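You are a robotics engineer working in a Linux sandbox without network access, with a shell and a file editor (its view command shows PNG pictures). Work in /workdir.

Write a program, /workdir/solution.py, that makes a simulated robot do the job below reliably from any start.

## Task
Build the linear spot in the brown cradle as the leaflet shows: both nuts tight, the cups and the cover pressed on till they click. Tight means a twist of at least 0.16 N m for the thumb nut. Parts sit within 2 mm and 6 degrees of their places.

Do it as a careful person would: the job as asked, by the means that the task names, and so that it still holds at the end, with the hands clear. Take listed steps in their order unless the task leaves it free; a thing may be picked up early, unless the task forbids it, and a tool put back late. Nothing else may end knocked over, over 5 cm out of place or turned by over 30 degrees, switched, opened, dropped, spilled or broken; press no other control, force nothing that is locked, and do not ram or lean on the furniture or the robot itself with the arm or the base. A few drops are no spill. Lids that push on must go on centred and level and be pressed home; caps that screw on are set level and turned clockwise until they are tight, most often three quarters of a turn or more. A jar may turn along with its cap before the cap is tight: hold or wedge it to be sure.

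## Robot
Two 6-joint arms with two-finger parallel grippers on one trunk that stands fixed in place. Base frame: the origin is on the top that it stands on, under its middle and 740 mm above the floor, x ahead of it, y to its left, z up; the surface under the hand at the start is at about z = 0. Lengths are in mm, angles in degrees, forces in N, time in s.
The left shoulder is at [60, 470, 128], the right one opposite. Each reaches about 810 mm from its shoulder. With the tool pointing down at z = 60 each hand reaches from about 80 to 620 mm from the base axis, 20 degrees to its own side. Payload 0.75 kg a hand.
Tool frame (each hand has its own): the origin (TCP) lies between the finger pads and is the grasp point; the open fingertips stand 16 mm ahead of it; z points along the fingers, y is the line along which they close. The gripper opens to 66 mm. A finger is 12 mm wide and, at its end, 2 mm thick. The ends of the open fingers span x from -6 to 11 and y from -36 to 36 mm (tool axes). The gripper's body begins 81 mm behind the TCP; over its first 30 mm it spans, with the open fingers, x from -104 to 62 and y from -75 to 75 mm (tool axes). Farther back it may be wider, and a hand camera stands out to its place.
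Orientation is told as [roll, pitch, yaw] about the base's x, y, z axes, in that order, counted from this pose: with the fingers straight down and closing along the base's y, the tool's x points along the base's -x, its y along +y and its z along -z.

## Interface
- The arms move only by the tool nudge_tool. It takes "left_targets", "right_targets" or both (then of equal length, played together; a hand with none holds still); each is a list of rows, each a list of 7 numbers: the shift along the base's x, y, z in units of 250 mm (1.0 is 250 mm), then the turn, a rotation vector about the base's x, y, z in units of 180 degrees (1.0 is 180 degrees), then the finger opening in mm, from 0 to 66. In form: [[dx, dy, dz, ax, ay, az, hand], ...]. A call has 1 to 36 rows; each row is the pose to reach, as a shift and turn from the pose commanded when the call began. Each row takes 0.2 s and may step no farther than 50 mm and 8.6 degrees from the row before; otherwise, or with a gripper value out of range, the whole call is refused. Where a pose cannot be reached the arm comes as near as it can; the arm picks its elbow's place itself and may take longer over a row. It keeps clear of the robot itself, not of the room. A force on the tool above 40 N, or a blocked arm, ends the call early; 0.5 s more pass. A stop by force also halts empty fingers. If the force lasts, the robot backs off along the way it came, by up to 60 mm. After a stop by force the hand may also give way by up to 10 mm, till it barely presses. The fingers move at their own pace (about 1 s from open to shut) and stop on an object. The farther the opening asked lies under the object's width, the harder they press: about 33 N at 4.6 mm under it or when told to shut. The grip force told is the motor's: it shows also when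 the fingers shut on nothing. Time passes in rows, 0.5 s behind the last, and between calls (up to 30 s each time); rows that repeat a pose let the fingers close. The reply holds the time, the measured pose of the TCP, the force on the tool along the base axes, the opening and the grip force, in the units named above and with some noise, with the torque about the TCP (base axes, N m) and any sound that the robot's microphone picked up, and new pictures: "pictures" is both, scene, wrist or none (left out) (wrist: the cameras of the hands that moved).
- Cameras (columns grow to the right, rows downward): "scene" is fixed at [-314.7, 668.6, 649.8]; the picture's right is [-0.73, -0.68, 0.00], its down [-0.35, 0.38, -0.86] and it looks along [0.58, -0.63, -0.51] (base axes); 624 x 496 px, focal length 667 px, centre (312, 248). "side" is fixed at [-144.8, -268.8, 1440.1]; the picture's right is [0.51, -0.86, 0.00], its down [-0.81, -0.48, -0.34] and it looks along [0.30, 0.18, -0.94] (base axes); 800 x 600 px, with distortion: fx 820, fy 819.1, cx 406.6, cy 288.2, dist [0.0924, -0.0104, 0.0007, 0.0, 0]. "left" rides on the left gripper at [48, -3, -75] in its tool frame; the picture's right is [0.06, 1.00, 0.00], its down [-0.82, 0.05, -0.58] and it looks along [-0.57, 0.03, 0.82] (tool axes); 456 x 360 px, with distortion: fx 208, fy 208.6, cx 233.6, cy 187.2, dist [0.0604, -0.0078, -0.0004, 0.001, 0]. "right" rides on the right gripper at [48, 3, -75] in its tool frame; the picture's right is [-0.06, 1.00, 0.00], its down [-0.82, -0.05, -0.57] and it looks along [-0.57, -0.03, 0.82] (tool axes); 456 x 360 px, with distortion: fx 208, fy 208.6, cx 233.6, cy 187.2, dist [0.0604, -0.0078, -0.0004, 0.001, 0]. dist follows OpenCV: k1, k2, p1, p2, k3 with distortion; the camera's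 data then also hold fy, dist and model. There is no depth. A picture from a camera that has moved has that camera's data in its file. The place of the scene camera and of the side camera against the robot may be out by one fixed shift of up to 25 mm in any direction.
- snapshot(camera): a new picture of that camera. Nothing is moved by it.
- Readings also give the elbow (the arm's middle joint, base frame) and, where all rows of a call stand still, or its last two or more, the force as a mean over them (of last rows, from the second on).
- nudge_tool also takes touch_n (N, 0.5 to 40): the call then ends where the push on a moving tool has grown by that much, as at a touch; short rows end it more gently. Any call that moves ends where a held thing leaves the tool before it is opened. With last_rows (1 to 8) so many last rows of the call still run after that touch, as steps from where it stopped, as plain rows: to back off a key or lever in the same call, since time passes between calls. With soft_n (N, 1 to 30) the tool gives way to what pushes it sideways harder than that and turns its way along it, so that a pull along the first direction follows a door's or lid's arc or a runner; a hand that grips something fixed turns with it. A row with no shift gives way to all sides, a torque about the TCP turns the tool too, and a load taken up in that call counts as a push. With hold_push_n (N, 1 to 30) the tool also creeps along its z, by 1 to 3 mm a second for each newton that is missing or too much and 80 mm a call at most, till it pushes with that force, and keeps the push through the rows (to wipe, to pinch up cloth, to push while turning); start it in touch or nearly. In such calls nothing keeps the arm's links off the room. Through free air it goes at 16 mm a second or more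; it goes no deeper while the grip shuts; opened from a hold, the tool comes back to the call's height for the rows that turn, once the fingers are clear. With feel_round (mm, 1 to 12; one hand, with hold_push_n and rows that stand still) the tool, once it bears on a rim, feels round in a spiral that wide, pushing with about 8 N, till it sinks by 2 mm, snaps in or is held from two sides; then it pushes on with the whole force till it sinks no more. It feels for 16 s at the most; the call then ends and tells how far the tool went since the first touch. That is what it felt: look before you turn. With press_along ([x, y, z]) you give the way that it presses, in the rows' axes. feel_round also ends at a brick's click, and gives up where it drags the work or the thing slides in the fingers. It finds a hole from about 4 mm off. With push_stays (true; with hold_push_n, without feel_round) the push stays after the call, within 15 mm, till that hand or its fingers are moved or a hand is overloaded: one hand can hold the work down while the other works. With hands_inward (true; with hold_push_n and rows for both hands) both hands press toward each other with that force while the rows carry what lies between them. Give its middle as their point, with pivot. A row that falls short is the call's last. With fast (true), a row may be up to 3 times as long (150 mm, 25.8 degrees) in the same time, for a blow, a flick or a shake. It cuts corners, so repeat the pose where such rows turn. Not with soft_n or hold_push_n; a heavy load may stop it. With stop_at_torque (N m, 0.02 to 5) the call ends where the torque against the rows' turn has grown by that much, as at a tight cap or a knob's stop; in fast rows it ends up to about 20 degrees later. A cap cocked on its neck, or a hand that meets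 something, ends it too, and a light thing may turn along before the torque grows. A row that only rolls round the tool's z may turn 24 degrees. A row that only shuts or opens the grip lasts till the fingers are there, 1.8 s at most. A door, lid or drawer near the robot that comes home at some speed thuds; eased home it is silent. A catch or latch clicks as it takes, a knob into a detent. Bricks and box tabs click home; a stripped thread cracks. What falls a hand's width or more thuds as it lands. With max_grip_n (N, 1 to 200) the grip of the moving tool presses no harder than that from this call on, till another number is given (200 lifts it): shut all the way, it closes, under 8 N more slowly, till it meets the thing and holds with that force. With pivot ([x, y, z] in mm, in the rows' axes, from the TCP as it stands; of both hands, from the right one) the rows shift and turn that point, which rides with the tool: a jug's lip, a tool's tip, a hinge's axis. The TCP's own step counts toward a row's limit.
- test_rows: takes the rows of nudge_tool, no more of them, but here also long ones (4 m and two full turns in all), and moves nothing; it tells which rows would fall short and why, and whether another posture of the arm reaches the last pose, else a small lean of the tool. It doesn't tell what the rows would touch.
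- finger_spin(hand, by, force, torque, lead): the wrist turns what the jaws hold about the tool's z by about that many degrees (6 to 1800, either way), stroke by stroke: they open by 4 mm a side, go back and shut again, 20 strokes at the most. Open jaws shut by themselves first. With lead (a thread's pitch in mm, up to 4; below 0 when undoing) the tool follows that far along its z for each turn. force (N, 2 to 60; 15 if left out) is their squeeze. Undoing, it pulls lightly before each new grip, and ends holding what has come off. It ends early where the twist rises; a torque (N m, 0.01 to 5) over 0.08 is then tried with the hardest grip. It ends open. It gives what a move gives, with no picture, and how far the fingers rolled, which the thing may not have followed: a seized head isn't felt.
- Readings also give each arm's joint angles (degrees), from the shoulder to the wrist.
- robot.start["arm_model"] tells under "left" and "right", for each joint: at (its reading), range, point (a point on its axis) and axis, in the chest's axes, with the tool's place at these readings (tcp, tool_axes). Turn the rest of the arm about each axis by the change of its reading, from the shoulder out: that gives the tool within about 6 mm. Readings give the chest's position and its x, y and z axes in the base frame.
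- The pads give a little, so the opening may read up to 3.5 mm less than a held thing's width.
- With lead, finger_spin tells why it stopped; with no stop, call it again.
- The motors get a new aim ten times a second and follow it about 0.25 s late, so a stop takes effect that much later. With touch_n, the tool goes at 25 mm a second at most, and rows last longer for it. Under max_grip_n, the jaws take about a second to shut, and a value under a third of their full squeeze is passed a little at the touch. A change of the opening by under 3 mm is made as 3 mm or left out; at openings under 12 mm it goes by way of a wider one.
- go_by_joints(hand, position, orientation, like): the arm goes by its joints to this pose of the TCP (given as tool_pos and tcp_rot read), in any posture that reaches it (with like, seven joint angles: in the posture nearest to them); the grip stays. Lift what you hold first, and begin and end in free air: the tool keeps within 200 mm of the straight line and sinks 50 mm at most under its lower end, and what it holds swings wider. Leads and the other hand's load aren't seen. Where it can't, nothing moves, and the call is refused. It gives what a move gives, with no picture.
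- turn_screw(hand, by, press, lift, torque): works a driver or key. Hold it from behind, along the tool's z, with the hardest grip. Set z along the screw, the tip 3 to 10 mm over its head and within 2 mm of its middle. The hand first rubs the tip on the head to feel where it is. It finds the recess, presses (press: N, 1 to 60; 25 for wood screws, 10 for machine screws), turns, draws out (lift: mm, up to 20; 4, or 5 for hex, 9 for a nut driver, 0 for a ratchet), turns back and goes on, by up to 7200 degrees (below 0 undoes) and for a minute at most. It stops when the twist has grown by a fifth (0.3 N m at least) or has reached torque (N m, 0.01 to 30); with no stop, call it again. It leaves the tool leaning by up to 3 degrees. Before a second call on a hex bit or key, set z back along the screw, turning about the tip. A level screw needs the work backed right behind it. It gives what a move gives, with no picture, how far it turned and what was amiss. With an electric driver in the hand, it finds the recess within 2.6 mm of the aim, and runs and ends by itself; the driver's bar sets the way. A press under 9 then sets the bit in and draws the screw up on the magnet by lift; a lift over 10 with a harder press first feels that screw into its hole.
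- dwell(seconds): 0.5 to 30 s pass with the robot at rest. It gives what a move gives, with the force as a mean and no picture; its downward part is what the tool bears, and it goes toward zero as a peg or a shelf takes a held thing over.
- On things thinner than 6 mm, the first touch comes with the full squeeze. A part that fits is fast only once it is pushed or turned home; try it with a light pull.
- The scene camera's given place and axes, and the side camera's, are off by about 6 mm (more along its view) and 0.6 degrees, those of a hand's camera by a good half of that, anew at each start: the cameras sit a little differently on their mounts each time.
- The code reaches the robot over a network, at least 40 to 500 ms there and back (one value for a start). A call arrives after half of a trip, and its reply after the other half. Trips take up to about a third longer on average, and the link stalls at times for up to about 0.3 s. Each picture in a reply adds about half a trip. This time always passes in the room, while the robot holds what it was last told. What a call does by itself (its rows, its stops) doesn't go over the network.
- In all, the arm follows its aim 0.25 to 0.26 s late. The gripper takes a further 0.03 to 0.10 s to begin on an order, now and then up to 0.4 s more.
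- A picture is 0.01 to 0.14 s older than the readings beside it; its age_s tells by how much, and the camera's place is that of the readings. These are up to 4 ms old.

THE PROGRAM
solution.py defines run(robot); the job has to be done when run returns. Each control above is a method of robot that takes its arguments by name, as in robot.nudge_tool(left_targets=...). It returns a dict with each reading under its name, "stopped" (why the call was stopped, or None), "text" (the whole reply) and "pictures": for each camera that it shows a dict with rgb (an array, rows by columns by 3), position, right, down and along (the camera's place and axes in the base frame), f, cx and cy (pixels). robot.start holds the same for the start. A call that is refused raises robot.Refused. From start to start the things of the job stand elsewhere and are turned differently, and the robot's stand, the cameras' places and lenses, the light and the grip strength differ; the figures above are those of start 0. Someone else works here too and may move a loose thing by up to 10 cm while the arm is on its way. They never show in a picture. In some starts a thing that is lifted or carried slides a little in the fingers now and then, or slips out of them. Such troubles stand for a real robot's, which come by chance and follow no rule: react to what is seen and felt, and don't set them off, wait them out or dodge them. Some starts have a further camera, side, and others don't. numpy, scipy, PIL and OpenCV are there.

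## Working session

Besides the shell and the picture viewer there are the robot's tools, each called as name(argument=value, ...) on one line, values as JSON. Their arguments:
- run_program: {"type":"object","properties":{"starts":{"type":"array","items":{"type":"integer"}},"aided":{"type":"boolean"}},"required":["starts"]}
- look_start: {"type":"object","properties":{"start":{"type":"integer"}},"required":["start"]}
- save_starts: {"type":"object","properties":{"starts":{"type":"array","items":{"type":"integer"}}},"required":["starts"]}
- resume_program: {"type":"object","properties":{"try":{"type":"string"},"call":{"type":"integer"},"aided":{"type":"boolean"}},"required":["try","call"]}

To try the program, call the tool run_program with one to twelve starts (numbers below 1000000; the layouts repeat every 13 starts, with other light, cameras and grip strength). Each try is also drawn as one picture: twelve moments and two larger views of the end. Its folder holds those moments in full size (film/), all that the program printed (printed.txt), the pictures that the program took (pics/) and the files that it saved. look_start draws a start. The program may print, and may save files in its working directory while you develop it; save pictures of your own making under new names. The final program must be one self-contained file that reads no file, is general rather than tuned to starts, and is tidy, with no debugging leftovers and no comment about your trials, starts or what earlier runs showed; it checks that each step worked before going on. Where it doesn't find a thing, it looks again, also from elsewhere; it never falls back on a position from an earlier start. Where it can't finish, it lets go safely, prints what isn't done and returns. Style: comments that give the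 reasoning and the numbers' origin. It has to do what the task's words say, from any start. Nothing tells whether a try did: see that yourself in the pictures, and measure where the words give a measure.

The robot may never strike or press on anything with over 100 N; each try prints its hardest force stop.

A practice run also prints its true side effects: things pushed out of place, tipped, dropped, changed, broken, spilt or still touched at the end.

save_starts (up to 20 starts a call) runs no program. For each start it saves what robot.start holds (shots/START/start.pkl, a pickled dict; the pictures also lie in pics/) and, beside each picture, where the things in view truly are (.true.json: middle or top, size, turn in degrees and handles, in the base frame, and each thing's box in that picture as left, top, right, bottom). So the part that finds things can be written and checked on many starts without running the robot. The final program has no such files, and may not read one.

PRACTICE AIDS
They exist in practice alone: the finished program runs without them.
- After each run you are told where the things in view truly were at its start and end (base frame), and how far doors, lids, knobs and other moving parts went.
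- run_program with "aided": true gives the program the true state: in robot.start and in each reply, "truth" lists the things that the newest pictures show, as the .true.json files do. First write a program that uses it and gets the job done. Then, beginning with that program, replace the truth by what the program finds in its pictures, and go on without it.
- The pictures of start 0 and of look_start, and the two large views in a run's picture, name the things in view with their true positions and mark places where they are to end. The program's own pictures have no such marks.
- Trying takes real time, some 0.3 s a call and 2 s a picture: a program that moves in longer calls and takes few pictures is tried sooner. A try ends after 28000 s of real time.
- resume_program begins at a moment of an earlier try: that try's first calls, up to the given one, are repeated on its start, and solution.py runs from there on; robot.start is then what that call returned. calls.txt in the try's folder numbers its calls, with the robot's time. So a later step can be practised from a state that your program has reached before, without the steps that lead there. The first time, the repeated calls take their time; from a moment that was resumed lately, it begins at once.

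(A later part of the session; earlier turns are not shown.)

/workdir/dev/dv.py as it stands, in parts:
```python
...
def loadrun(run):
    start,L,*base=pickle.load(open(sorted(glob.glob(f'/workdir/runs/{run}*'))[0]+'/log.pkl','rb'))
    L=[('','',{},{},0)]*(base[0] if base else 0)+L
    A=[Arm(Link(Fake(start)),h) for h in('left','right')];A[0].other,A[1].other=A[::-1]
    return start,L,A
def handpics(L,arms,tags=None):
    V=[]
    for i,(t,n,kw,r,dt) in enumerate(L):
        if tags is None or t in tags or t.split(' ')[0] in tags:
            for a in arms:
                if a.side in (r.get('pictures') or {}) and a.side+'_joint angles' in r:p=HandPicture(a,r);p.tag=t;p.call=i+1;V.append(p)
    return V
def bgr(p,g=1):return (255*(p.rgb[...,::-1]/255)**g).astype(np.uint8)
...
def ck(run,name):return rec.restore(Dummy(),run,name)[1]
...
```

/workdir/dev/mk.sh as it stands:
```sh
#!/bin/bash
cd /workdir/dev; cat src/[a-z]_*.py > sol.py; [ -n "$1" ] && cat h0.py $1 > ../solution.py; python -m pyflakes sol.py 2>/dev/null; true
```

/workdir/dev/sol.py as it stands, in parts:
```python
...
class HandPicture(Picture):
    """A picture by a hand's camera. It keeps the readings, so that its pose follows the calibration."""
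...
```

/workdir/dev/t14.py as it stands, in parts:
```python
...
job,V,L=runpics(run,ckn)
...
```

run_program(starts=[52,53,54,55,57,58,59,60,62,63,64,74])

```text
start 52: the program ran to its end; ended at 2893 s after 1257 calls; force stops 0; side effects: none; picture: runs/046_start52/film.png
truly, at the start (base frame, mm): heat sink middle [77.0, 219.0, 27.0], turned 77.0 degrees; copper bar middle [220.0, 327.0, 2.0], turned -98.0 degrees; led strip middle [362.0, 295.0, 15.0], turned -90.0 degrees; lens carrier middle [450.0, 237.0, 4.0], turned 155.0 degrees; spring clip middle [563.0, -363.0, 8.0], turned 99.0 degrees; spring clip middle [292.0, -386.0, 8.0], turned -79.0 degrees; cell lens middle [113.0, -3.0, 8.0], turned -161.0 degrees; cell lens middle [50.0, -170.0, 8.0], turned -163.0 degrees; cell lens middle [256.0, -12.0, 8.0], turned -151.0 degrees; cell lens middle [467.0, -465.0, 8.0], turned 14.0 degrees; cell lens middle [462.0, 24.0, 8.0], turned -163.0 degrees; thumb nut middle [268.0, 160.0, 7.0], turned 98.0 degrees; thumb nut middle [434.0, 72.0, 7.0], turned 114.0 degrees; glare cup middle [491.0, -43.0, 10.0], turned -69.0 degrees; glare cup middle [385.0, -164.0, 10.0], turned -94.0 degrees; glare cup middle [219.0, -342.0, 10.0], turned 174.0 degrees
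truly, at the end (base frame, mm): heat sink middle [330.0, -10.0, 37.0], turned 90.0 degrees; copper bar middle [331.0, -10.0, 42.0], turned -90.0 degrees; led strip middle [331.0, -10.0, 45.0], turned -90.0 degrees; lens carrier middle [331.0, -10.0, 50.0], turned 90.0 degrees; spring clip middle [331.0, 131.0, 33.0], turned 90.0 degrees; spring clip middle [331.0, -150.0, 33.0], turned -90.0 degrees; cell lens middle [331.0, 54.0, 55.0], turned 93.0 degrees; cell lens middle [331.0, -73.0, 55.0], turned 165.0 degrees; cell lens middle [331.0, 22.0, 55.0], turned 29.0 degrees; cell lens middle [331.0, -42.0, 55.0], turned -73.0 degrees; cell lens middle [331.0, -10.0, 55.0], turned 162.0 degrees; thumb nut middle [331.0, 88.0, 61.0], turned 1.0 degrees; thumb nut middle [330.0, -108.0, 61.0], turned -86.0 degrees; glare cup middle [331.0, 54.0, 64.0], turned -31.0 degrees; glare cup middle [331.0, -42.0, 64.0], turned -107.0 degrees; glare cup middle [331.0, -74.0, 64.0], turned -72.0 degrees
built 19 troubles {'bar': 1} t 2893 real 3456

start 53: the program ran to its end; ended at 405 s after 175 calls; force stops 0; side effects: ls sink is still touched; picture: runs/046_start53/film.png
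truly, at the start (base frame, mm): heat sink middle [288.0, 321.0, 27.0], turned -94.0 degrees; copper bar middle [361.0, 331.0, 16.0], turned -90.0 degrees; led strip middle [425.0, 351.0, 15.0], turned -84.0 degrees; lens carrier middle [607.0, 379.0, 4.0], turned -32.0 degrees; spring clip middle [425.0, -201.0, 8.0], turned -13.0 degrees; spring clip middle [320.0, -368.0, 8.0], turned 84.0 degrees; cell lens middle [233.0, 182.0, 8.0], turned 94.0 degrees; cell lens middle [146.0, 149.0, 8.0], turned -138.0 degrees; cell lens middle [283.0, -288.0, 8.0], turned 68.0 degrees; cell lens middle [214.0, -199.0, 8.0], turned -176.0 degrees; thumb nut middle [434.0, 199.0, 7.0], turned 26.0 degrees; thumb nut middle [526.0, 261.0, 7.0], turned -23.0 degrees; glare cup middle [180.0, -369.0, 10.0], turned -158.0 degrees; glare cup middle [284.0, -12.0, 10.0], turned 89.0 degrees; glare cup middle [272.0, -171.0, 10.0], turned -103.0 degrees; glare cup middle [521.0, -147.0, 10.0], turned -116.0 degrees
truly, at the end (base frame, mm): heat sink middle [279.0, 294.0, 22.0], turned -93.0 degrees; copper bar middle [361.0, 331.0, 16.0], turned -90.0 degrees; led strip middle [425.0, 351.0, 15.0], turned -84.0 degrees; lens carrier middle [607.0, 379.0, 4.0], turned -32.0 degrees; spring clip middle [425.0, -201.0, 8.0], turned -13.0 degrees; spring clip middle [320.0, -368.0, 8.0], turned 84.0 degrees; cell lens middle [233.0, 182.0, 8.0], turned 94.0 degrees; cell lens middle [146.0, 149.0, 8.0], turned -138.0 degrees; cell lens middle [283.0, -288.0, 8.0], turned 68.0 degrees; cell lens middle [214.0, -199.0, 8.0], turned -176.0 degrees; thumb nut middle [434.0, 199.0, 7.0], turned 26.0 degrees; thumb nut middle [526.0, 261.0, 7.0], turned -23.0 degrees; glare cup middle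 [180.0, -369.0, 10.0], turned -158.0 degrees; glare cup middle [284.0, -12.0, 10.0], turned 89.0 degrees; glare cup middle [272.0, -171.0, 10.0], turned -103.0 degrees; glare cup middle [521.0, -147.0, 10.0], turned -116.0 degrees
built 0 troubles {'sink': 4} t 405 real 503

start 54: the program ran to its end; ended at 607 s after 259 calls; force stops 0; side effects: none; picture: runs/046_start54/film.png
truly, at the start (base frame, mm): heat sink middle [194.0, 326.0, 27.0], turned 81.0 degrees; copper bar middle [355.0, 270.0, 16.0], turned -86.0 degrees; led strip middle [529.0, 175.0, 1.0], turned -92.0 degrees; lens carrier middle [258.0, 0.0, 4.0], turned -65.0 degrees; spring clip middle [378.0, -574.0, 8.0], turned -58.0 degrees; spring clip middle [634.0, -286.0, 8.0], turned -109.0 degrees; cell lens middle [239.0, -336.0, 8.0], turned 153.0 degrees; cell lens middle [468.0, -94.0, 8.0], turned 17.0 degrees; cell lens middle [191.0, -363.0, 8.0], turned 123.0 degrees; thumb nut middle [109.0, 21.0, 7.0], turned -9.0 degrees; thumb nut middle [362.0, -231.0, 7.0], turned -157.0 degrees; glare cup middle [321.0, -492.0, 10.0], turned 60.0 degrees; glare cup middle [224.0, -151.0, 10.0], turned -17.0 degrees; glare cup middle [349.0, -315.0, 10.0], turned 75.0 degrees; glare cup middle [244.0, -384.0, 10.0], turned 9.0 degrees; glare cup middle [490.0, -506.0, 10.0], turned -15.0 degrees
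truly, at the end (base frame, mm): heat sink middle [380.0, -61.0, 37.0], turned -90.0 degrees; copper bar middle [381.0, -61.0, 42.0], turned -90.0 degrees; led strip middle [512.0, 175.0, 1.0], turned -94.0 degrees; lens carrier middle [258.0, 0.0, 4.0], turned -65.0 degrees; spring clip middle [378.0, -574.0, 8.0], turned -58.0 degrees; spring clip middle [634.0, -286.0, 8.0], turned -109.0 degrees; cell lens middle [239.0, -336.0, 8.0], turned 153.0 degrees; cell lens middle [468.0, -94.0, 8.0], turned 17.0 degrees; cell lens middle [191.0, -363.0, 8.0], turned 123.0 degrees; cell lens middle [480.0, 18.0, 8.0], turned 24.0 degrees; cell lens middle [384.0, -417.0, 8.0], turned 13.0 degrees; thumb nut middle [109.0, 21.0, 7.0], turned -9.0 degrees; thumb nut middle [362.0, -231.0, 7.0], turned -157.0 degrees; glare cup middle [321.0, -492.0, 10.0], turned 60.0 degrees; glare cup middle [224.0, -151.0, 10.0], turned -17.0 degrees; glare cup middle [349.0, -315.0, 10.0], turned 75.0 degrees
built 2 troubles {'strip': 4} t 607 real 702

start 55: the program ran to its end; ended at 2843 s after 1239 calls; force stops 0; side effects: none; picture: runs/046_start55/film.png
truly, at the start (base frame, mm): heat sink middle [218.0, 367.0, 27.0], turned -95.0 degrees; copper bar middle [357.0, 332.0, 16.0], turned -86.0 degrees; led strip middle [412.0, 345.0, 15.0], turned -90.0 degrees; lens carrier middle [462.0, 312.0, 4.0], turned 90.0 degrees; spring clip middle [429.0, -149.0, 8.0], turned 57.0 degrees; spring clip middle [189.0, -88.0, 8.0], turned -75.0 degrees; cell lens middle [344.0, -167.0, 8.0], turned 20.0 degrees; cell lens middle [287.0, 178.0, 8.0], turned -98.0 degrees; cell lens middle [364.0, -313.0, 8.0], turned 115.0 degrees; cell lens middle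 [440.0, -15.0, 8.0], turned 75.0 degrees; cell lens middle [383.0, -507.0, 8.0], turned 85.0 degrees; thumb nut middle [250.0, -2.0, 7.0], turned -138.0 degrees; thumb nut middle [135.0, 50.0, 7.0], turned -103.0 degrees; glare cup middle [209.0, -345.0, 10.0], turned 40.0 degrees; glare cup middle [288.0, -431.0, 10.0], turned 121.0 degrees; glare cup middle [443.0, -427.0, 10.0], turned 26.0 degrees
truly, at the end (base frame, mm): heat sink middle [381.0, 40.0, 37.0], turned -90.0 degrees; copper bar middle [381.0, 40.0, 42.0], turned -90.0 degrees; led strip middle [380.0, 40.0, 45.0], turned -90.0 degrees; lens carrier middle [381.0, 40.0, 50.0], turned 90.0 degrees; spring clip middle [380.0, -100.0, 33.0], turned -90.0 degrees; spring clip middle [381.0, 181.0, 33.0], turned 90.0 degrees; cell lens middle [381.0, 72.0, 55.0], turned 61.0 degrees; cell lens middle [381.0, 104.0, 55.0], turned 146.0 degrees; cell lens middle [381.0, 40.0, 55.0], turned -174.0 degrees; cell lens middle [381.0, 8.0, 55.0], turned 136.0 degrees; cell lens middle [381.0, -23.0, 55.0], turned -96.0 degrees; thumb nut middle [380.0, -58.0, 61.0], turned -22.0 degrees; thumb nut middle [381.0, 138.0, 61.0], turned -103.0 degrees; glare cup middle [381.0, -24.0, 64.0], turned 113.0 degrees; glare cup middle [381.0, 40.0, 64.0], turned 177.0 degrees; glare cup middle [381.0, 72.0, 64.0], turned 119.0 degrees
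built 19 troubles {'lens': 1, 'cup': 1} t 2842 real 3329

start 57: the program ran to its end; ended at 3080 s after 1306 calls; force stops 0; side effects: none; picture: runs/046_start57/film.png
truly, at the start (base frame, mm): heat sink middle [162.0, 276.0, 27.0], turned 46.0 degrees; copper bar middle [326.0, 271.0, 16.0], turned -100.0 degrees; led strip middle [412.0, 245.0, 15.0], turned -90.0 degrees; lens carrier middle [517.0, 329.0, 4.0], turned 54.0 degrees; spring clip middle [308.0, -382.0, 8.0], turned 87.0 degrees; spring clip middle [455.0, -307.0, 8.0], turned 124.0 degrees; cell lens middle [434.0, -202.0, 8.0], turned 164.0 degrees; cell lens middle [435.0, 85.0, 8.0], turned 49.0 degrees; cell lens middle [507.0, -40.0, 8.0], turned -160.0 degrees; cell lens middle [324.0, -452.0, 8.0], turned 79.0 degrees; cell lens middle [392.0, -304.0, 8.0], turned -52.0 degrees; thumb nut middle [314.0, -196.0, 7.0], turned -1.0 degrees; thumb nut middle [449.0, -79.0, 7.0], turned -86.0 degrees; glare cup middle [280.0, -145.0, 10.0], turned -150.0 degrees; glare cup middle [516.0, -110.0, 10.0], turned 127.0 degrees; glare cup middle [197.0, -412.0, 10.0], turned -90.0 degrees
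truly, at the end (base frame, mm): heat sink middle [380.0, -60.0, 37.0], turned 90.0 degrees; copper bar middle [381.0, -60.0, 42.0], turned -90.0 degrees; led strip middle [381.0, -60.0, 45.0], turned -90.0 degrees; lens carrier middle [381.0, -60.0, 50.0], turned -90.0 degrees; spring clip middle [381.0, 81.0, 33.0], turned 90.0 degrees; spring clip middle [381.0, -200.0, 33.0], turned -90.0 degrees; cell lens middle [381.0, 4.0, 55.0], turned 170.0 degrees; cell lens middle [381.0, -60.0, 55.0], turned 24.0 degrees; cell lens middle [381.0, -124.0, 55.0], turned -95.0 degrees; thumb nut middle [380.0, -158.0, 61.0], turned -38.0 degrees; thumb nut middle [381.0, 38.0, 61.0], turned -1.0 degrees; glare cup middle [381.0, -28.0, 64.0], turned -102.0 degrees; glare cup middle [381.0, 4.0, 64.0], turned 179.0 degrees; glare cup middle [381.0, -124.0, 64.0], turned -5.0 degrees; glare cup middle [381.0, -92.0, 64.0], turned 180.0 degrees; glare cup middle [381.0, -60.0, 64.0], turned -103.0 degrees
built 19 troubles {'sink': 2} t 3080 real 3552

start 58: the program ran to its end; ended at 2720 s after 1203 calls; force stops 0; side effects: none; picture: runs/046_start58/film.png
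truly, at the start (base frame, mm): heat sink middle [185.0, 286.0, 27.0], turned 28.0 degrees; copper bar middle [362.0, 266.0, 16.0], turned -90.0 degrees; led strip middle [412.0, 245.0, 15.0], turned -90.0 degrees; lens carrier middle [563.0, 217.0, 4.0], turned 175.0 degrees; spring clip middle [335.0, -291.0, 8.0], turned -10.0 degrees; spring clip middle [458.0, 30.0, 8.0], turned -165.0 degrees; cell lens middle [303.0, -48.0, 8.0], turned -82.0 degrees; cell lens middle [420.0, -508.0, 8.0], turned 16.0 degrees; cell lens middle [155.0, -266.0, 8.0], turned 22.0 degrees; thumb nut middle [234.0, -28.0, 7.0], turned -129.0 degrees; thumb nut middle [121.0, 60.0, 7.0], turned -126.0 degrees; glare cup middle [500.0, -91.0, 10.0], turned 76.0 degrees; glare cup middle [444.0, -192.0, 10.0], turned -118.0 degrees; glare cup middle [496.0, -262.0, 10.0], turned 5.0 degrees; glare cup middle [255.0, -177.0, 10.0], turned -66.0 degrees; glare cup middle [108.0, -140.0, 10.0], turned -11.0 degrees
truly, at the end (base frame, mm): heat sink middle [380.0, -60.0, 37.0], turned -90.0 degrees; copper bar middle [381.0, -60.0, 42.0], turned -90.0 degrees; led strip middle [381.0, -60.0, 45.0], turned -90.0 degrees; lens carrier middle [381.0, -60.0, 50.0], turned 90.0 degrees; spring clip middle [380.0, -200.0, 33.0], turned -90.0 degrees; spring clip middle [381.0, 81.0, 33.0], turned 90.0 degrees; cell lens middle [381.0, -60.0, 55.0], turned 78.0 degrees; cell lens middle [381.0, -92.0, 55.0], turned 13.0 degrees; cell lens middle [381.0, -124.0, 55.0], turned 18.0 degrees; thumb nut middle [380.0, -158.0, 61.0], turned -21.0 degrees; thumb nut middle [380.0, 38.0, 61.0], turned -163.0 degrees; glare cup middle [381.0, 4.0, 64.0], turned 138.0 degrees; glare cup middle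 [381.0, -124.0, 64.0], turned -13.0 degrees; glare cup middle [381.0, -60.0, 64.0], turned 57.0 degrees; glare cup middle [381.0, -28.0, 64.0], turned 38.0 degrees; glare cup middle [381.0, -92.0, 64.0], turned 36.0 degrees
built 19 troubles {} t 2720 real 3236

start 59: the program ran to its end; ended at 2387 s after 874 calls; force stops 0; side effects: ls nut2 is still touched; picture: runs/046_start59/film.png
truly, at the start (base frame, mm): heat sink middle [243.0, 317.0, 27.0], turned 79.0 degrees; copper bar middle [335.0, 349.0, 16.0], turned -90.0 degrees; led strip middle [450.0, 363.0, 11.0], turned -76.0 degrees; lens carrier middle [544.0, 417.0, 4.0], turned 92.0 degrees; spring clip middle [211.0, -202.0, 8.0], turned 43.0 degrees; spring clip middle [286.0, -214.0, 8.0], turned -64.0 degrees; cell lens middle [456.0, 213.0, 8.0], turned 145.0 degrees; cell lens middle [279.0, 101.0, 8.0], turned 160.0 degrees; cell lens middle [214.0, -19.0, 8.0], turned 175.0 degrees; cell lens middle [303.0, -377.0, 8.0], turned 169.0 degrees; cell lens middle [141.0, -334.0, 8.0], turned -73.0 degrees; thumb nut middle [293.0, -74.0, 7.0], turned 117.0 degrees; thumb nut middle [225.0, -64.0, 7.0], turned -23.0 degrees; glare cup middle [141.0, 25.0, 10.0], turned 139.0 degrees; glare cup middle [500.0, -96.0, 10.0], turned 17.0 degrees; glare cup middle [512.0, 48.0, 10.0], turned -90.0 degrees
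truly, at the end (base frame, mm): heat sink middle [380.0, 40.0, 37.0], turned 90.0 degrees; copper bar middle [381.0, 40.0, 42.0], turned -90.0 degrees; led strip middle [381.0, 39.0, 45.0], turned -90.0 degrees; lens carrier middle [380.0, 39.0, 50.0], turned 90.0 degrees; spring clip middle [211.0, -202.0, 8.0], turned 43.0 degrees; spring clip middle [286.0, -214.0, 8.0], turned -64.0 degrees; cell lens middle [456.0, 213.0, 8.0], turned 145.0 degrees; cell lens middle [279.0, 101.0, 8.0], turned 160.0 degrees; cell lens middle [214.0, -19.0, 8.0], turned 175.0 degrees; cell lens middle [303.0, -377.0, 8.0], turned 169.0 degrees; cell lens middle [141.0, -334.0, 8.0], turned -73.0 degrees; thumb nut middle [380.0, -58.0, 61.0], turned -168.0 degrees; thumb nut middle [380.0, 138.0, 61.0], turned -2.0 degrees; glare cup middle [141.0, 25.0, 10.0], turned 139.0 degrees; glare cup middle [500.0, -96.0, 10.0], turned 17.0 degrees; glare cup middle [512.0, 48.0, 10.0], turned -90.0 degrees
built 5 troubles {'strip': 1, 'nut': 4} t 2387 real 2555

start 60: the program ran to its end; ended at 2659 s after 1062 calls; force stops 0; side effects: ls cup4 is still touched; picture: runs/046_start60/film.png
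truly, at the start (base frame, mm): heat sink middle [38.0, 233.0, 27.0], turned -46.0 degrees; copper bar middle [251.0, 312.0, 2.0], turned -82.0 degrees; led strip middle [360.0, 333.0, 15.0], turned -108.0 degrees; lens carrier middle [493.0, 248.0, 4.0], turned -105.0 degrees; spring clip middle [491.0, -274.0, 8.0], turned 6.0 degrees; spring clip middle [283.0, -412.0, 8.0], turned -142.0 degrees; cell lens middle [462.0, 98.0, 8.0], turned -86.0 degrees; cell lens middle [273.0, -118.0, 8.0], turned -15.0 degrees; cell lens middle [449.0, -5.0, 8.0], turned -54.0 degrees; cell lens middle [160.0, -43.0, 8.0], turned -147.0 degrees; cell lens middle [388.0, -147.0, 8.0], turned -165.0 degrees; thumb nut middle [223.0, 38.0, 7.0], turned 66.0 degrees; thumb nut middle [297.0, -3.0, 7.0], turned -151.0 degrees; glare cup middle [308.0, 147.0, 10.0], turned 158.0 degrees; glare cup middle [466.0, -117.0, 10.0], turned 166.0 degrees; glare cup middle [117.0, -293.0, 10.0], turned -164.0 degrees
truly, at the end (base frame, mm): heat sink middle [380.0, 40.0, 37.0], turned -90.0 degrees; copper bar middle [380.0, 40.0, 42.0], turned -90.0 degrees; led strip middle [380.0, 40.0, 45.0], turned -90.0 degrees; lens carrier middle [380.0, 40.0, 50.0], turned -90.0 degrees; spring clip middle [491.0, -274.0, 8.0], turned 6.0 degrees; spring clip middle [283.0, -412.0, 8.0], turned -142.0 degrees; cell lens middle [380.0, 103.0, 55.0], turned 105.0 degrees; cell lens middle [382.0, 39.0, 61.0], turned -98.0 degrees; cell lens middle [473.0, 45.0, 8.0], turned -136.0 degrees; cell lens middle [380.0, 72.0, 55.0], turned 94.0 degrees; cell lens middle [381.0, -24.0, 55.0], turned -1.0 degrees; thumb nut middle [380.0, 138.0, 61.0], turned 148.0 degrees; thumb nut middle [380.0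, -58.0, 61.0], turned -98.0 degrees; glare cup middle [380.0, 104.0, 64.0], turned 72.0 degrees; glare cup middle [466.0, -117.0, 10.0], turned 166.0 degrees; glare cup middle [381.0, -24.0, 64.0], turned 43.0 degrees
built 13 troubles {'cup': 4} t 2659 real 3472

start 62: the program ran to its end; ended at 3218 s after 1239 calls; force stops 0; side effects: none; picture: runs/046_start62/film.png
truly, at the start (base frame, mm): heat sink middle [208.0, 177.0, 27.0], turned -78.0 degrees; copper bar middle [331.0, 357.0, 16.0], turned -80.0 degrees; led strip middle [451.0, 322.0, 11.0], turned -100.0 degrees; lens carrier middle [615.0, 313.0, 4.0], turned -16.0 degrees; spring clip middle [252.0, -395.0, 8.0], turned -10.0 degrees; spring clip middle [249.0, -29.0, 8.0], turned 105.0 degrees; cell lens middle [461.0, -20.0, 8.0], turned 61.0 degrees; cell lens middle [469.0, -181.0, 8.0], turned 35.0 degrees; cell lens middle [273.0, -143.0, 8.0], turned 5.0 degrees; cell lens middle [480.0, 68.0, 8.0], turned 62.0 degrees; cell lens middle [216.0, -264.0, 8.0], turned -65.0 degrees; thumb nut middle [296.0, -68.0, 7.0], turned -9.0 degrees; thumb nut middle [137.0, 10.0, 7.0], turned -54.0 degrees; glare cup middle [302.0, 52.0, 10.0], turned -47.0 degrees; glare cup middle [410.0, -205.0, 10.0], turned -37.0 degrees; glare cup middle [357.0, -404.0, 10.0], turned 98.0 degrees
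truly, at the end (base frame, mm): heat sink middle [380.0, 40.0, 37.0], turned -90.0 degrees; copper bar middle [381.0, 40.0, 42.0], turned -90.0 degrees; led strip middle [381.0, 40.0, 45.0], turned -90.0 degrees; lens carrier middle [381.0, 40.0, 50.0], turned -90.0 degrees; spring clip middle [381.0, -100.0, 33.0], turned -90.0 degrees; spring clip middle [380.0, 181.0, 33.0], turned 90.0 degrees; cell lens middle [381.0, 8.0, 55.0], turned 104.0 degrees; cell lens middle [381.0, -24.0, 55.0], turned 122.0 degrees; cell lens middle [381.0, 40.0, 55.0], turned 52.0 degrees; cell lens middle [381.0, 104.0, 55.0], turned -1.0 degrees; cell lens middle [381.0, 72.0, 55.0], turned -107.0 degrees; thumb nut middle [380.0, -58.0, 61.0], turned 65.0 degrees; thumb nut middle [380.0, 138.0, 61.0], turned -116.0 degrees; glare cup middle [381.0, 72.0, 64.0], turned -129.0 degrees; glare cup middle [381.0, 8.0, 64.0], turned 31.0 degrees; glare cup middle [381.0, 40.0, 64.0], turned -151.0 degrees
built 19 troubles {'lens': 1, 'cup': 1, 'clip': 2} t 3218 real 3424

start 63: the program ran to its end; ended at 3466 s after 1335 calls; force stops 0; side effects: none; picture: runs/046_start63/film.png
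truly, at the start (base frame, mm): heat sink middle [248.0, 353.0, 27.0], turned -89.0 degrees; copper bar middle [306.0, 279.0, 16.0], turned -87.0 degrees; led strip middle [363.0, 306.0, 15.0], turned -89.0 degrees; lens carrier middle [469.0, 347.0, 4.0], turned -70.0 degrees; spring clip middle [228.0, -171.0, 8.0], turned 73.0 degrees; spring clip middle [202.0, -378.0, 8.0], turned 130.0 degrees; cell lens middle [309.0, -306.0, 8.0], turned 13.0 degrees; cell lens middle [155.0, -25.0, 8.0], turned -129.0 degrees; cell lens middle [429.0, -41.0, 8.0], turned 122.0 degrees; cell lens middle [170.0, -313.0, 8.0], turned -175.0 degrees; cell lens middle [248.0, -42.0, 8.0], turned 64.0 degrees; thumb nut middle [152.0, 334.0, 7.0], turned 154.0 degrees; thumb nut middle [428.0, 144.0, 7.0], turned 61.0 degrees; glare cup middle [401.0, 61.0, 10.0], turned 179.0 degrees; glare cup middle [161.0, -102.0, 10.0], turned 178.0 degrees; glare cup middle [273.0, -251.0, 10.0], turned -12.0 degrees
truly, at the end (base frame, mm): heat sink middle [330.0, -10.0, 37.0], turned -90.0 degrees; copper bar middle [331.0, -9.0, 42.0], turned -90.0 degrees; led strip middle [331.0, -11.0, 45.0], turned -90.0 degrees; lens carrier middle [331.0, -11.0, 50.0], turned -90.0 degrees; spring clip middle [331.0, -151.0, 33.0], turned -90.0 degrees; spring clip middle [331.0, 130.0, 33.0], turned 90.0 degrees; cell lens middle [331.0, -43.0, 55.0], turned 19.0 degrees; cell lens middle [331.0, 54.0, 55.0], turned -114.0 degrees; cell lens middle [331.0, -11.0, 55.0], turned 158.0 degrees; cell lens middle [331.0, -75.0, 55.0], turned 140.0 degrees; cell lens middle [331.0, 21.0, 55.0], turned 88.0 degrees; thumb nut middle [330.0, -108.0, 61.0], turned -55.0 degrees; thumb nut middle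 [330.0, 88.0, 61.0], turned 104.0 degrees; glare cup middle [331.0, 53.0, 64.0], turned 73.0 degrees; glare cup middle [331.0, -43.0, 64.0], turned -134.0 degrees; glare cup middle [331.0, 21.0, 64.0], turned 66.0 degrees
built 19 troubles {'carrier': 1, 'nut': 2} t 3466 real 3826

start 64: the program ran to its end; ended at 3190 s after 1233 calls; force stops 0; side effects: none; picture: runs/046_start64/film.png
truly, at the start (base frame, mm): heat sink middle [215.0, 444.0, 27.0], turned 71.0 degrees; copper bar middle [334.0, 358.0, 16.0], turned -95.0 degrees; led strip middle [407.0, 367.0, 15.0], turned -86.0 degrees; lens carrier middle [573.0, 397.0, 4.0], turned 178.0 degrees; spring clip middle [197.0, -359.0, 8.0], turned 12.0 degrees; spring clip middle [279.0, -480.0, 8.0], turned 129.0 degrees; cell lens middle [211.0, 188.0, 8.0], turned -48.0 degrees; cell lens middle [446.0, -41.0, 8.0], turned 111.0 degrees; cell lens middle [263.0, -2.0, 8.0], turned -92.0 degrees; thumb nut middle [326.0, -254.0, 7.0], turned 56.0 degrees; thumb nut middle [446.0, 141.0, 7.0], turned 119.0 degrees; glare cup middle [339.0, -310.0, 10.0], turned 16.0 degrees; glare cup middle [447.0, 44.0, 10.0], turned -126.0 degrees; glare cup middle [275.0, -85.0, 10.0], turned 83.0 degrees; glare cup middle [223.0, -216.0, 10.0], turned 118.0 degrees; glare cup middle [567.0, -305.0, 10.0], turned -97.0 degrees
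truly, at the end (base frame, mm): heat sink middle [380.0, 40.0, 37.0], turned 90.0 degrees; copper bar middle [381.0, 40.0, 42.0], turned -90.0 degrees; led strip middle [381.0, 40.0, 45.0], turned -90.0 degrees; lens carrier middle [381.0, 40.0, 50.0], turned 90.0 degrees; spring clip middle [381.0, 181.0, 33.0], turned 91.0 degrees; spring clip middle [381.0, -100.0, 33.0], turned -90.0 degrees; cell lens middle [381.0, 73.0, 55.0], turned 109.0 degrees; cell lens middle [381.0, 8.0, 55.0], turned 165.0 degrees; cell lens middle [381.0, 41.0, 55.0], turned -10.0 degrees; cell lens middle [381.0, 105.0, 55.0], turned 148.0 degrees; thumb nut middle [380.0, -57.0, 61.0], turned 98.0 degrees; thumb nut middle [380.0, 139.0, 61.0], turned -6.0 degrees; glare cup middle [381.0, -24.0, 64.0], turned 42.0 degrees; glare cup middle [381.0, 104.0, 64.0], turned 144.0 degrees; glare cup middle [381.0, 72.0, 64.0], turned 36.0 degrees; glare cup middle [381.0, 8.0, 64.0], turned 151.0 degrees
built 19 troubles {'cover': 1} t 3190 real 3494

start 74: the program ran to its end; ended at 3083 s after 1240 calls; force stops 0; side effects: none; picture: runs/046_start74/film.png
truly, at the start (base frame, mm): heat sink middle [224.0, 439.0, 27.0], turned -93.0 degrees; copper bar middle [318.0, 269.0, 16.0], turned -109.0 degrees; led strip middle [412.0, 345.0, 15.0], turned -90.0 degrees; lens carrier middle [505.0, 355.0, 4.0], turned 18.0 degrees; spring clip middle [258.0, -184.0, 8.0], turned -64.0 degrees; spring clip middle [86.0, -21.0, 8.0], turned 75.0 degrees; cell lens middle [434.0, 29.0, 8.0], turned 46.0 degrees; cell lens middle [338.0, -412.0, 8.0], turned -126.0 degrees; cell lens middle [238.0, -352.0, 8.0], turned -138.0 degrees; cell lens middle [336.0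, -146.0, 8.0], turned -38.0 degrees; cell lens middle [424.0, -373.0, 8.0], turned -145.0 degrees; thumb nut middle [135.0, 130.0, 7.0], turned 124.0 degrees; thumb nut middle [182.0, 4.0, 7.0], turned 32.0 degrees; glare cup middle [165.0, -233.0, 10.0], turned 37.0 degrees; glare cup middle [212.0, 92.0, 10.0], turned -17.0 degrees; glare cup middle [524.0, -33.0, 10.0], turned -62.0 degrees
truly, at the end (base frame, mm): heat sink middle [380.0, 40.0, 37.0], turned 90.0 degrees; copper bar middle [380.0, 40.0, 42.0], turned -90.0 degrees; led strip middle [380.0, 40.0, 45.0], turned -90.0 degrees; lens carrier middle [380.0, 40.0, 50.0], turned -90.0 degrees; spring clip middle [381.0, -100.0, 33.0], turned -91.0 degrees; spring clip middle [380.0, 181.0, 33.0], turned 91.0 degrees; cell lens middle [379.0, 103.0, 55.0], turned -68.0 degrees; cell lens middle [380.0, 7.0, 55.0], turned -82.0 degrees; cell lens middle [380.0, -24.0, 55.0], turned 10.0 degrees; cell lens middle [380.0, 40.0, 55.0], turned 39.0 degrees; cell lens middle [380.0, 71.0, 55.0], turned -61.0 degrees; thumb nut middle [380.0, 138.0, 61.0], turned 157.0 degrees; thumb nut middle [380.0, -58.0, 61.0], turned 79.0 degrees; glare cup middle [380.0, 40.0, 64.0], turned 80.0 degrees; glare cup middle [380.0, 104.0, 64.0], turned -107.0 degrees; glare cup middle [380.0, 72.0, 64.0], turned -35.0 degrees
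built 19 troubles {} t 3083 real 3434
```

```bash
cd /workdir; for s in 52 53 54 55 57 58 59 60 62 63 64 74; do echo "== $s"; grep -h "^TROUBLE\|^STOP\|^sol.Trouble" runs/046_start$s/out.txt | grep -v "the twist\|torque" | cut -c1-150; done
```

```text
== 52
TROUBLE 149 the bar is not where it was
== 53
STOP 113 sink stopped in row 6 (left hand): the held thing left the tool; the commanded pose is now the measured one
TROUBLE 113 stopped in row 6 (left hand): the held thing left the tool; the commanded pose is now the measured one
TROUBLE 136 the fingers did not close on the sink
TROUBLE 155 the fingers did not close on the sink
sol.Trouble: the fingers did not close on the sink
sol.Trouble: the fingers did not close on the sink
== 54
STOP 213 strip stopped in row 3 (left hand): the held thing left the tool; the commanded pose is now the measured one
TROUBLE 213 stopped in row 3 (left hand): the held thing left the tool; the commanded pose is now the measured one
STOP 229 strip stopped in row 3 (left hand): the held thing left the tool; the commanded pose is now the measured one
TROUBLE 229 stopped in row 3 (left hand): the held thing left the tool; the commanded pose is now the measured one
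TROUBLE 234 the strip is not where it was
STOP 259 strip stopped in row 1 (left hand): the held thing left the tool; the commanded pose is now the measured one
sol.Trouble: stopped in row 1 (left hand): the held thing left the tool; the commanded pose is now the measured one
sol.Trouble: stopped in row 1 (left hand): the held thing left the tool; the commanded pose is now the measured one
== 55
STOP 535 lens stopped in row 3 (left hand): the held thing left the tool; the commanded pose is now the measured one
TROUBLE 535 stopped in row 3 (left hand): the held thing left the tool; the commanded pose is now the measured one
TROUBLE 831 the cup is not seated
== 57
TROUBLE 114 the sink has slipped
TROUBLE 148 the sink has slipped
== 58
== 59
STOP 213 strip stopped in row 5 (left hand): the held thing left the tool; the commanded pose is now the measured one
TROUBLE 213 stopped in row 5 (left hand): the held thing left the tool; the commanded pose is now the measured one
STOP 466 nut stopped in row 5 (left hand): the held thing left the tool; the commanded pose is now the measured one
TROUBLE 466 stopped in row 5 (left hand): the held thing left the tool; the commanded pose is now the measured one
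TROUBLE 610 the nut does not get tight
TROUBLE 735 the nut does not get tight
sol.Trouble: the nut does not get tight
sol.Trouble: the nut does not get tight
== 60
TROUBLE 896 the cup is not seated
TROUBLE 901 the cup is not where it was
TROUBLE 980 the cup does not go on
sol.Trouble: the cup does not go on
sol.Trouble: the cup does not go on
== 62
TROUBLE 526 the lens is not where it was
TROUBLE 948 right hand out of reach, approached as far as the arm can
TROUBLE 1015 the clip is not where it was
TROUBLE 1020 the clip is not where it was
== 63
STOP 260 carrier stopped in row 11 (left hand): the held thing left the tool; the commanded pose is now the measured one
TROUBLE 260 stopped in row 11 (left hand): the held thing left the tool; the commanded pose is now the measured one
STOP 472 nut stopped in row 6 (left hand): the held thing left the tool; the commanded pose is now the measured one
TROUBLE 472 stopped in row 6 (left hand): the held thing left the tool; the commanded pose is now the measured one
TROUBLE 620 the nut is not between the fingers
== 64
TROUBLE 1205 the cover did not click
== 74
```

```bash
cd /workdir; sed -n '/^stock/,$p' runs/046_start53/out.txt | grep -v "^  File\|^    [a-z]*\.\|Traceback" | cut -c1-170 | head -50; echo =====57; sed -n '/^SINK/,/^BAR/p' runs/046_start57/out.txt | grep -v aligned | cut -c1-150 | head -45
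```

```text
stock [('strip', 1.0, 420, 348, 15), ('bar', 0.93, 356, 328, 14), ('cover', 0.96, 490, -420, 1), ('carrier', 0.99, 602, 376, 0), ('sink', 0.95, 283, 318, 0), ('nut', 0.97
calibration [374.6   37.47] 89.91902962044607
CHECKPOINT 98 98
SINK 98 204 left True 0.0 [282.91 318.54   0.19] [374.6   37.47  10.  ] tilt 5 9.0
  refit sink [ 0.34 -0.32 -0.22 -0.47  0.16  0.12] 0.98 113
  refit sink [ 0.38 -0.01 -0.03 -0.2  -0.05  0.02] 0.95 112
  at grasp [ 0.82  0.18 -0.39  0.53  0.39 -0.16]
  in hand [ 0.39 -0.15  0.66 -0.48  0.38 -0.03] 0.91 103 35.5
  in hand [ 0.72 -0.34 -0.07 -0.85  0.14 -0.01] 0.9 103 35.5
STOP 113 sink stopped in row 6 (left hand): the held thing left the tool; the commanded pose is now the measured one
  # 113 {'stopped in row 6 (left hand)': 'the held thing left the tool; the commanded pose is now the measured one'}
   real 415 cpu 49
TROUBLE 113 stopped in row 6 (left hand): the held thing left the tool; the commanded pose is now the measured one
CHECKPOINT 116 116
  found [(0.71, array([287.18, 315.73,  -5.69]))] near [330.01 231.74   0.  ]
SINK 122 281 left True 0.0 [287.18 315.73  -5.69] [374.6   37.47  10.  ] tilt 5 9.0
  refit sink [ 0.36 -0.94 -0.03 -0.11  0.05  0.17] 0.55 113
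  refit sink [ 0.6   4.3   0.08 -0.05  0.06  0.05] 0.81 114
  at grasp [ 0.66  0.27  0.05  0.54  0.49 -0.05]
   real 446 cpu 51
TROUBLE 136 the fingers did not close on the sink
CHECKPOINT 138 138
  found [(0.63, array([273.73, 274.2 ,   1.4 ]))] near [290.43 314.62  -0.  ]
SINK 144 331 left True 2.5 [273.73 274.2    1.4 ] [374.6   37.47  10.  ] tilt 13 9.0
  refit sink [-1.67 -0.45 -0.71 -0.02  0.19 -0.08] 0.73 97
  refit sink [-0.41 -0.1  -0.31 -0.    0.08  0.02] 0.69 113
  at grasp [-1.23 -0.94 -4.54  0.1  -0.1  -0.13]
   real 475 cpu 54
TROUBLE 155 the fingers did not close on the sink
CHECKPOINT 157 157
  found [(0.75, array([278.88, 289.9 ,   1.71]))] near [272.96 276.33   0.  ]
SINK 163 377 left True 0.9 [278.88 289.9    1.71] [374.6   37.47  10.  ] tilt 5 9.0
  refit sink [-1.12 -0.05 -0.12 -0.01  0.05 -0.06] 0.59 107
  refit sink [-0.3  -0.25 -0.02 -0.05  0.01 -0.01] 0.59 113
  at grasp [ 0.63 -0.91 -0.08  0.94  0.69 -0.08]
    try:advance(self,kind)
        ~~~~~~~^^^^^^^^^^^
    ~~~~~~~~~^^^^^^^^^^^^^^^^^
    raise Trouble('the fingers did not close on the ' + thing.kind)
sol.Trouble: the fingers did not close on the sink

   real 503 cpu 56
    try:advance(self,kind)
        ~~~~~~~^^^^^^^^^^^
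    ~~~~~~~~~^^^^^^^^^^^^^^^^^
    raise Trouble('the fingers did not close on the ' + thing.kind)
sol.Trouble: the fingers did not close on the sink

During handling of the above exception, another exception occurred:

=====57
SINK 98 213 left True 2.7 [159.01 275.46   0.49] [377.28 -59.88  10.  ] tilt 29 9.0
  refit sink [ 0.11  0.24  0.38  0.28 -0.14 -0.04] 0.75 110
  refit sink [ 0.04 -0.11  0.19 -0.03  0.29 -0.06] 0.61 114
  at grasp [ 0.27 -0.24 -0.24  0.77 -0.15 -0.52]
  in hand [ 0.12 -0.65  0.62  0.1  -0.33  0.19] 0.48 96 35.6
   real 423 cpu 49
TROUBLE 114 the sink has slipped
  in hand [ 0.64 -0.53  2.25  0.05 -1.05  0.43] 0.51 95 35.6
  lowered to -0.4400718730771167 123 [ 0.85 -0.47  2.38 -0.23 -0.39 -0.2 ] [-2.1, -0.1, 0.3]
CHECKPOINT 128 128
SINK 128 303 left True 3.6 [158.03 275.01   1.06] [377.28 -59.88  10.  ] tilt 21 9.0
  refit sink [-0.38 -0.86  0.1   0.3  -0.03 -0.86] 0.79 111
  refit sink [-0.07  0.19 -0.01 -0.01 -0.04  0.04] 0.69 114
  at grasp [ 0.3   0.29 -0.15  0.74  0.12 -0.37]
  in hand [ 0.01 -0.52 -0.02 -0.56 -0.04  0.01] 0.67 104 35.6
  in hand [ 0.28 -0.23  0.87 -0.2  -0.69 -0.13] 0.56 103 35.6
  in hand [-0.08  0.11 -0.46 -0.24  0.69  0.05] 0.5 104 35.6
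   real 470 cpu 51
TROUBLE 148 the sink has slipped
  in hand [ 3.43  0.31 -0.68  0.84  1.53  0.24] 0.67 105 35.6
  lowered to -0.36474350989890825 157 [ 0.05 -0.08  0.46 -0.08 -0.02 -0.05] [-2.4, 4.2, -0.4]
CHECKPOINT 162 162
SINK 162 371 left True 3.6 [157.74 275.82   1.14] [377.28 -59.88  10.  ] tilt 21 9.0
  refit sink [-1.41  0.51 -0.08  0.24  0.2  -0.03] 0.75 110
  refit sink [-0.15  0.04 -0.03  0.05 -0.02  0.  ] 0.78 113
  at grasp [ 0.15 -0.14  0.06  1.16 -0.09 -0.31]
  in hand [-0.12 -0.43 -0.02  0.23 -0.04  0.03] 0.64 103 35.6
  in hand [ 0.21 -0.03  0.89 -0.01 -0.63  0.03] 0.65 103 35.6
  in hand [ 0.17 -0.12  0.11 -0.57  0.33 -0.02] 0.51 103 35.6
  measured [-3.76 -0.08 -1.66  0.79 -0.2   0.15] 0.72 off [-5.96 -1.17  0.59  0.7   0.14 -0.08]
  settled 192 [-0.5   0.68 -0.08]
  measured [ 0.18  0.16  0.28 -0.17  0.28 -0.16] 0.69 off [ 1.42  0.95  4.18 -0.01 -0.02 -0.1 ]
  settled 195 [-0.06 -0.19  0.11]
  lowered to 13.0 200 [-0.09  0.89 -5.65 -0.46  0.74 -0.05] [2.6, -2.7, -2.7]
  lowered to 8.5 211 [ 0.19  0.52  0.56 -1.26  0.52  0.04] [1.0, -0.9, -1.7]
  seat sink 218 [ 0.1   1.49 -0.1   2.22  0.13 -0.17] 0.79 263
  sink at [ -0.18  -0.34 179.83]
   real 602 cpu 56
CHECKPOINT 218 218
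BAR 218 502 left True 8.6 [322.95 270.85  15.38] [377.63 -60.06  40.  ] tilt 29 9.0
```

View /workdir/runs/046_start53/film.png

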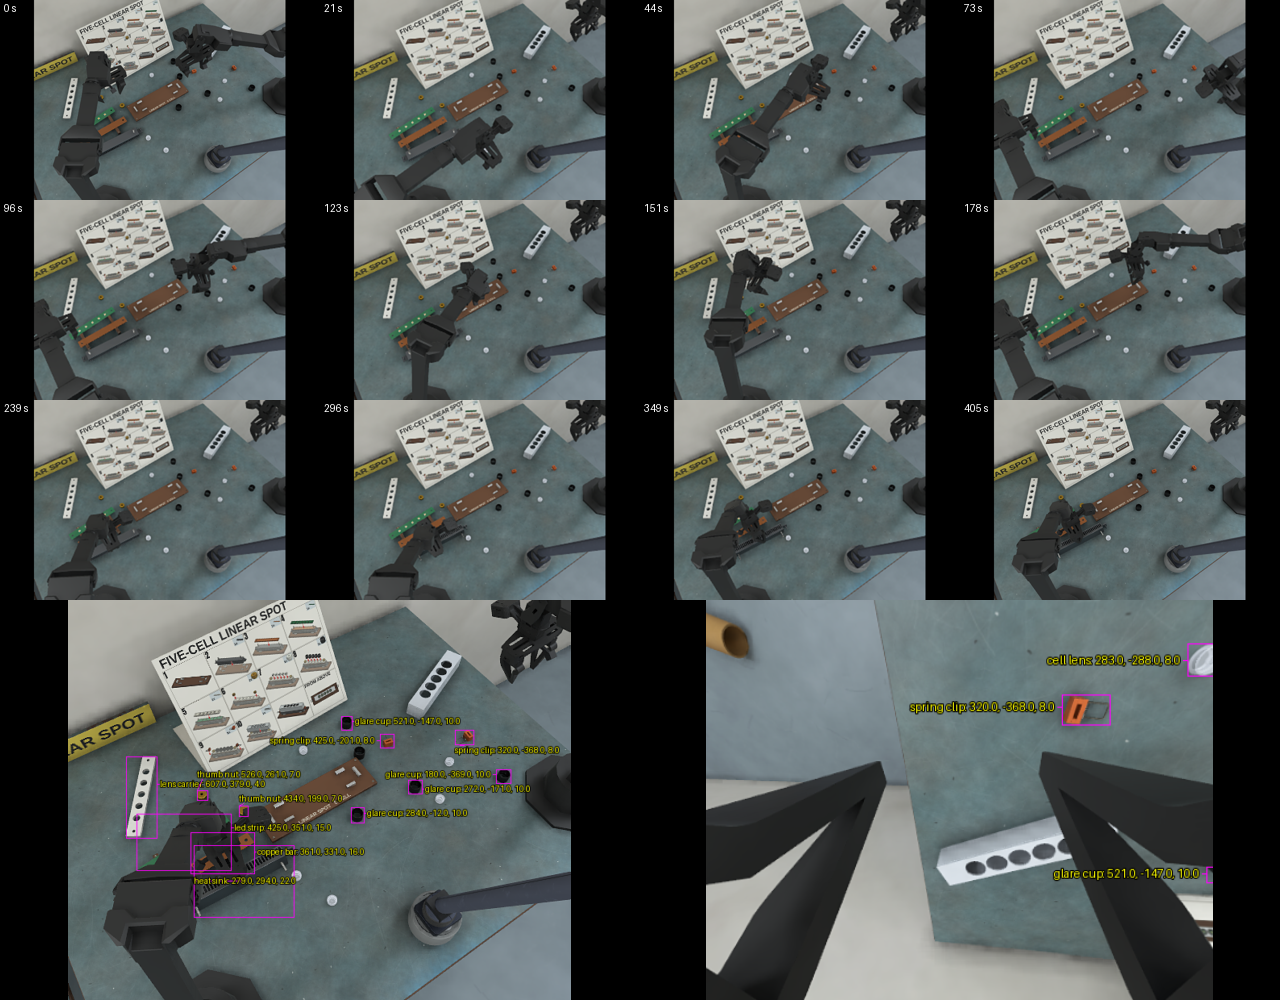

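```bash
cd /workdir/dev; cat sheet.py; cat > t32.py <<'E'
from dv import *
run,name,a,b=sys.argv[1],sys.argv[2],int(sys.argv[3]),int(sys.argv[4]);cols=int(sys.argv[5]) if len(sys.argv)>5 else 3
job=ck(run,name);start,L,_=loadrun(run);ims=[]
for i in range(a-1,min(b,len(L))):
    r=L[i][3]
    for arm in job.arms:
        if arm.side in (r.get('pictures') or {}):
            im=np.ascontiguousarray(bgr(HandPicture(arm,r),.75));cv2.putText(im,'%d %s'%(i+1,arm.side),(3,14),0,.5,(0,255,255));ims.append(im)
while len(ims)%cols:ims.append(ims[0]*0)
cv2.imwrite('v/a.png',np.vstack([np.hstack(ims[i:i+cols]) for i in range(0,len(ims),cols)]));print(len(ims))
E
python t32.py 046_start53 116 108 128; cat t14.py; python t14.py 046_start53 116 105 116 left
```

```text
import pickle,cv2,numpy as np,sys
def sheet(ims,out,n=4,k=1,labels=None):
    ims=[cv2.resize(np.ascontiguousarray(i),None,fx=k,fy=k,interpolation=cv2.INTER_CUBIC) if k!=1 else np.ascontiguousarray(i) for i in ims]
    H=max(i.shape[0] for i in ims);W=max(i.shape[1] for i in ims)
    ims=[cv2.copyMakeBorder(i,0,H-i.shape[0],0,W-i.shape[1],0) for i in ims]
    if labels:
        for i,l in zip(ims,labels): cv2.putText(i,str(l),(4,H-8),0,0.55,(0,255,255),1,cv2.LINE_AA)
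    while len(ims)%n: ims.append(ims[0]*0)
    cv2.imwrite(out,np.vstack([np.hstack(ims[j:j+n]) for j in range(0,len(ims),n)]))
def pics(run):
    L=pickle.load(open(run+'/log.pkl','rb'))
    return [(t,c,p,r) for t,r,_ in L for c,p in (r.get('pictures') or {}).items()]
9
from dv import *
run,ckn,a,b=sys.argv[1],sys.argv[2],int(sys.argv[3]),int(sys.argv[4])
job,V,L=runpics(run,ckn)
car=job.room.built[-1] if job.room.built else job.room.fixed[0]
side=sys.argv[5];arm=job.arms[side=='right']
C=job.cradle
for i in range(a-1,b):
    t,n,kw,r,dt=L[i];T=inverse(C)@arm.chain(arm.read_angles(r))[-1]
    rows=kw.get(side+'_targets') or []
    print(i+1,n[:5],len(rows),'t %.1f'%r['t'],'tip',carry(T,TIP),'head %.0f'%(yaw_of(T)/DEG),'tilt %.0f'%(math.acos(-T[2,2])/DEG),'w',r[side+'_grip_width'],'F',r[side+'_wrist_force'],r.get('heard') or '','real %.1f'%dt)
105 nudge 13 t 249.9 tip [279.9   91.78  16.78] head -4 tilt 5 w 54.0 F [-0.8, 0.5, 1.7]  real 1.5
106 nudge 13 t 253.2 tip [280.3   91.12  14.5 ] head -4 tilt 5 w 54.0 F [0.0, 0.8, 0.6]  real 1.6
107 nudge 3 t 254.4 tip [281.12  92.48  14.26] head -4 tilt 5 w 54.0 F [-0.3, 0.4, 0.4]  real 0.9
108 nudge 3 t 255.6 tip [281.21  92.48  14.26] head -4 tilt 5 w 54.0 F [-2.2, 0.4, 0.2]  real 0.7
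109 nudge 1 t 256.8 tip [281.22  92.5   14.39] head -4 tilt 5 w 35.5 F [-1.9, -0.1, 1.4]  real 0.9
110 nudge 1 t 257.6 tip [281.18  92.47  14.4 ] head -4 tilt 5 w 35.5 F [-3.0, 0.0, 0.9]  real 1.2
111 nudge 7 t 259.7 tip [281.03  93.36  43.51] head -4 tilt 5 w 35.5 F [0.5, -0.3, -4.8]  real 3.8
112 nudge 1 t 260.6 tip [281.12  93.36  43.51] head -4 tilt 5 w 35.5 F [1.2, -1.1, -4.3]  real 1.2
113 nudge 17 t 262.9 tip [196.26  44.44  60.91] head -3 tilt 5 w 0.0 F [0.6, -1.6, 0.0]  real 1.8
114 nudge 1 t 263.9 tip [196.59  44.2   60.91] head -3 tilt 5 w 8.1 F [0.5, 0.4, 0.1]  real 0.5
115 nudge 7 t 265.9 tip [194.78  42.25  96.61] head -3 tilt 5 w 8.1 F [0.0, -0.9, -0.4]  real 1.1
116 go_by 0 t 266.8 tip [194.77  42.25  96.7 ] head -3 tilt 5 w 8.1 F [0.5, -0.2, 0.3]  real 0.4
```

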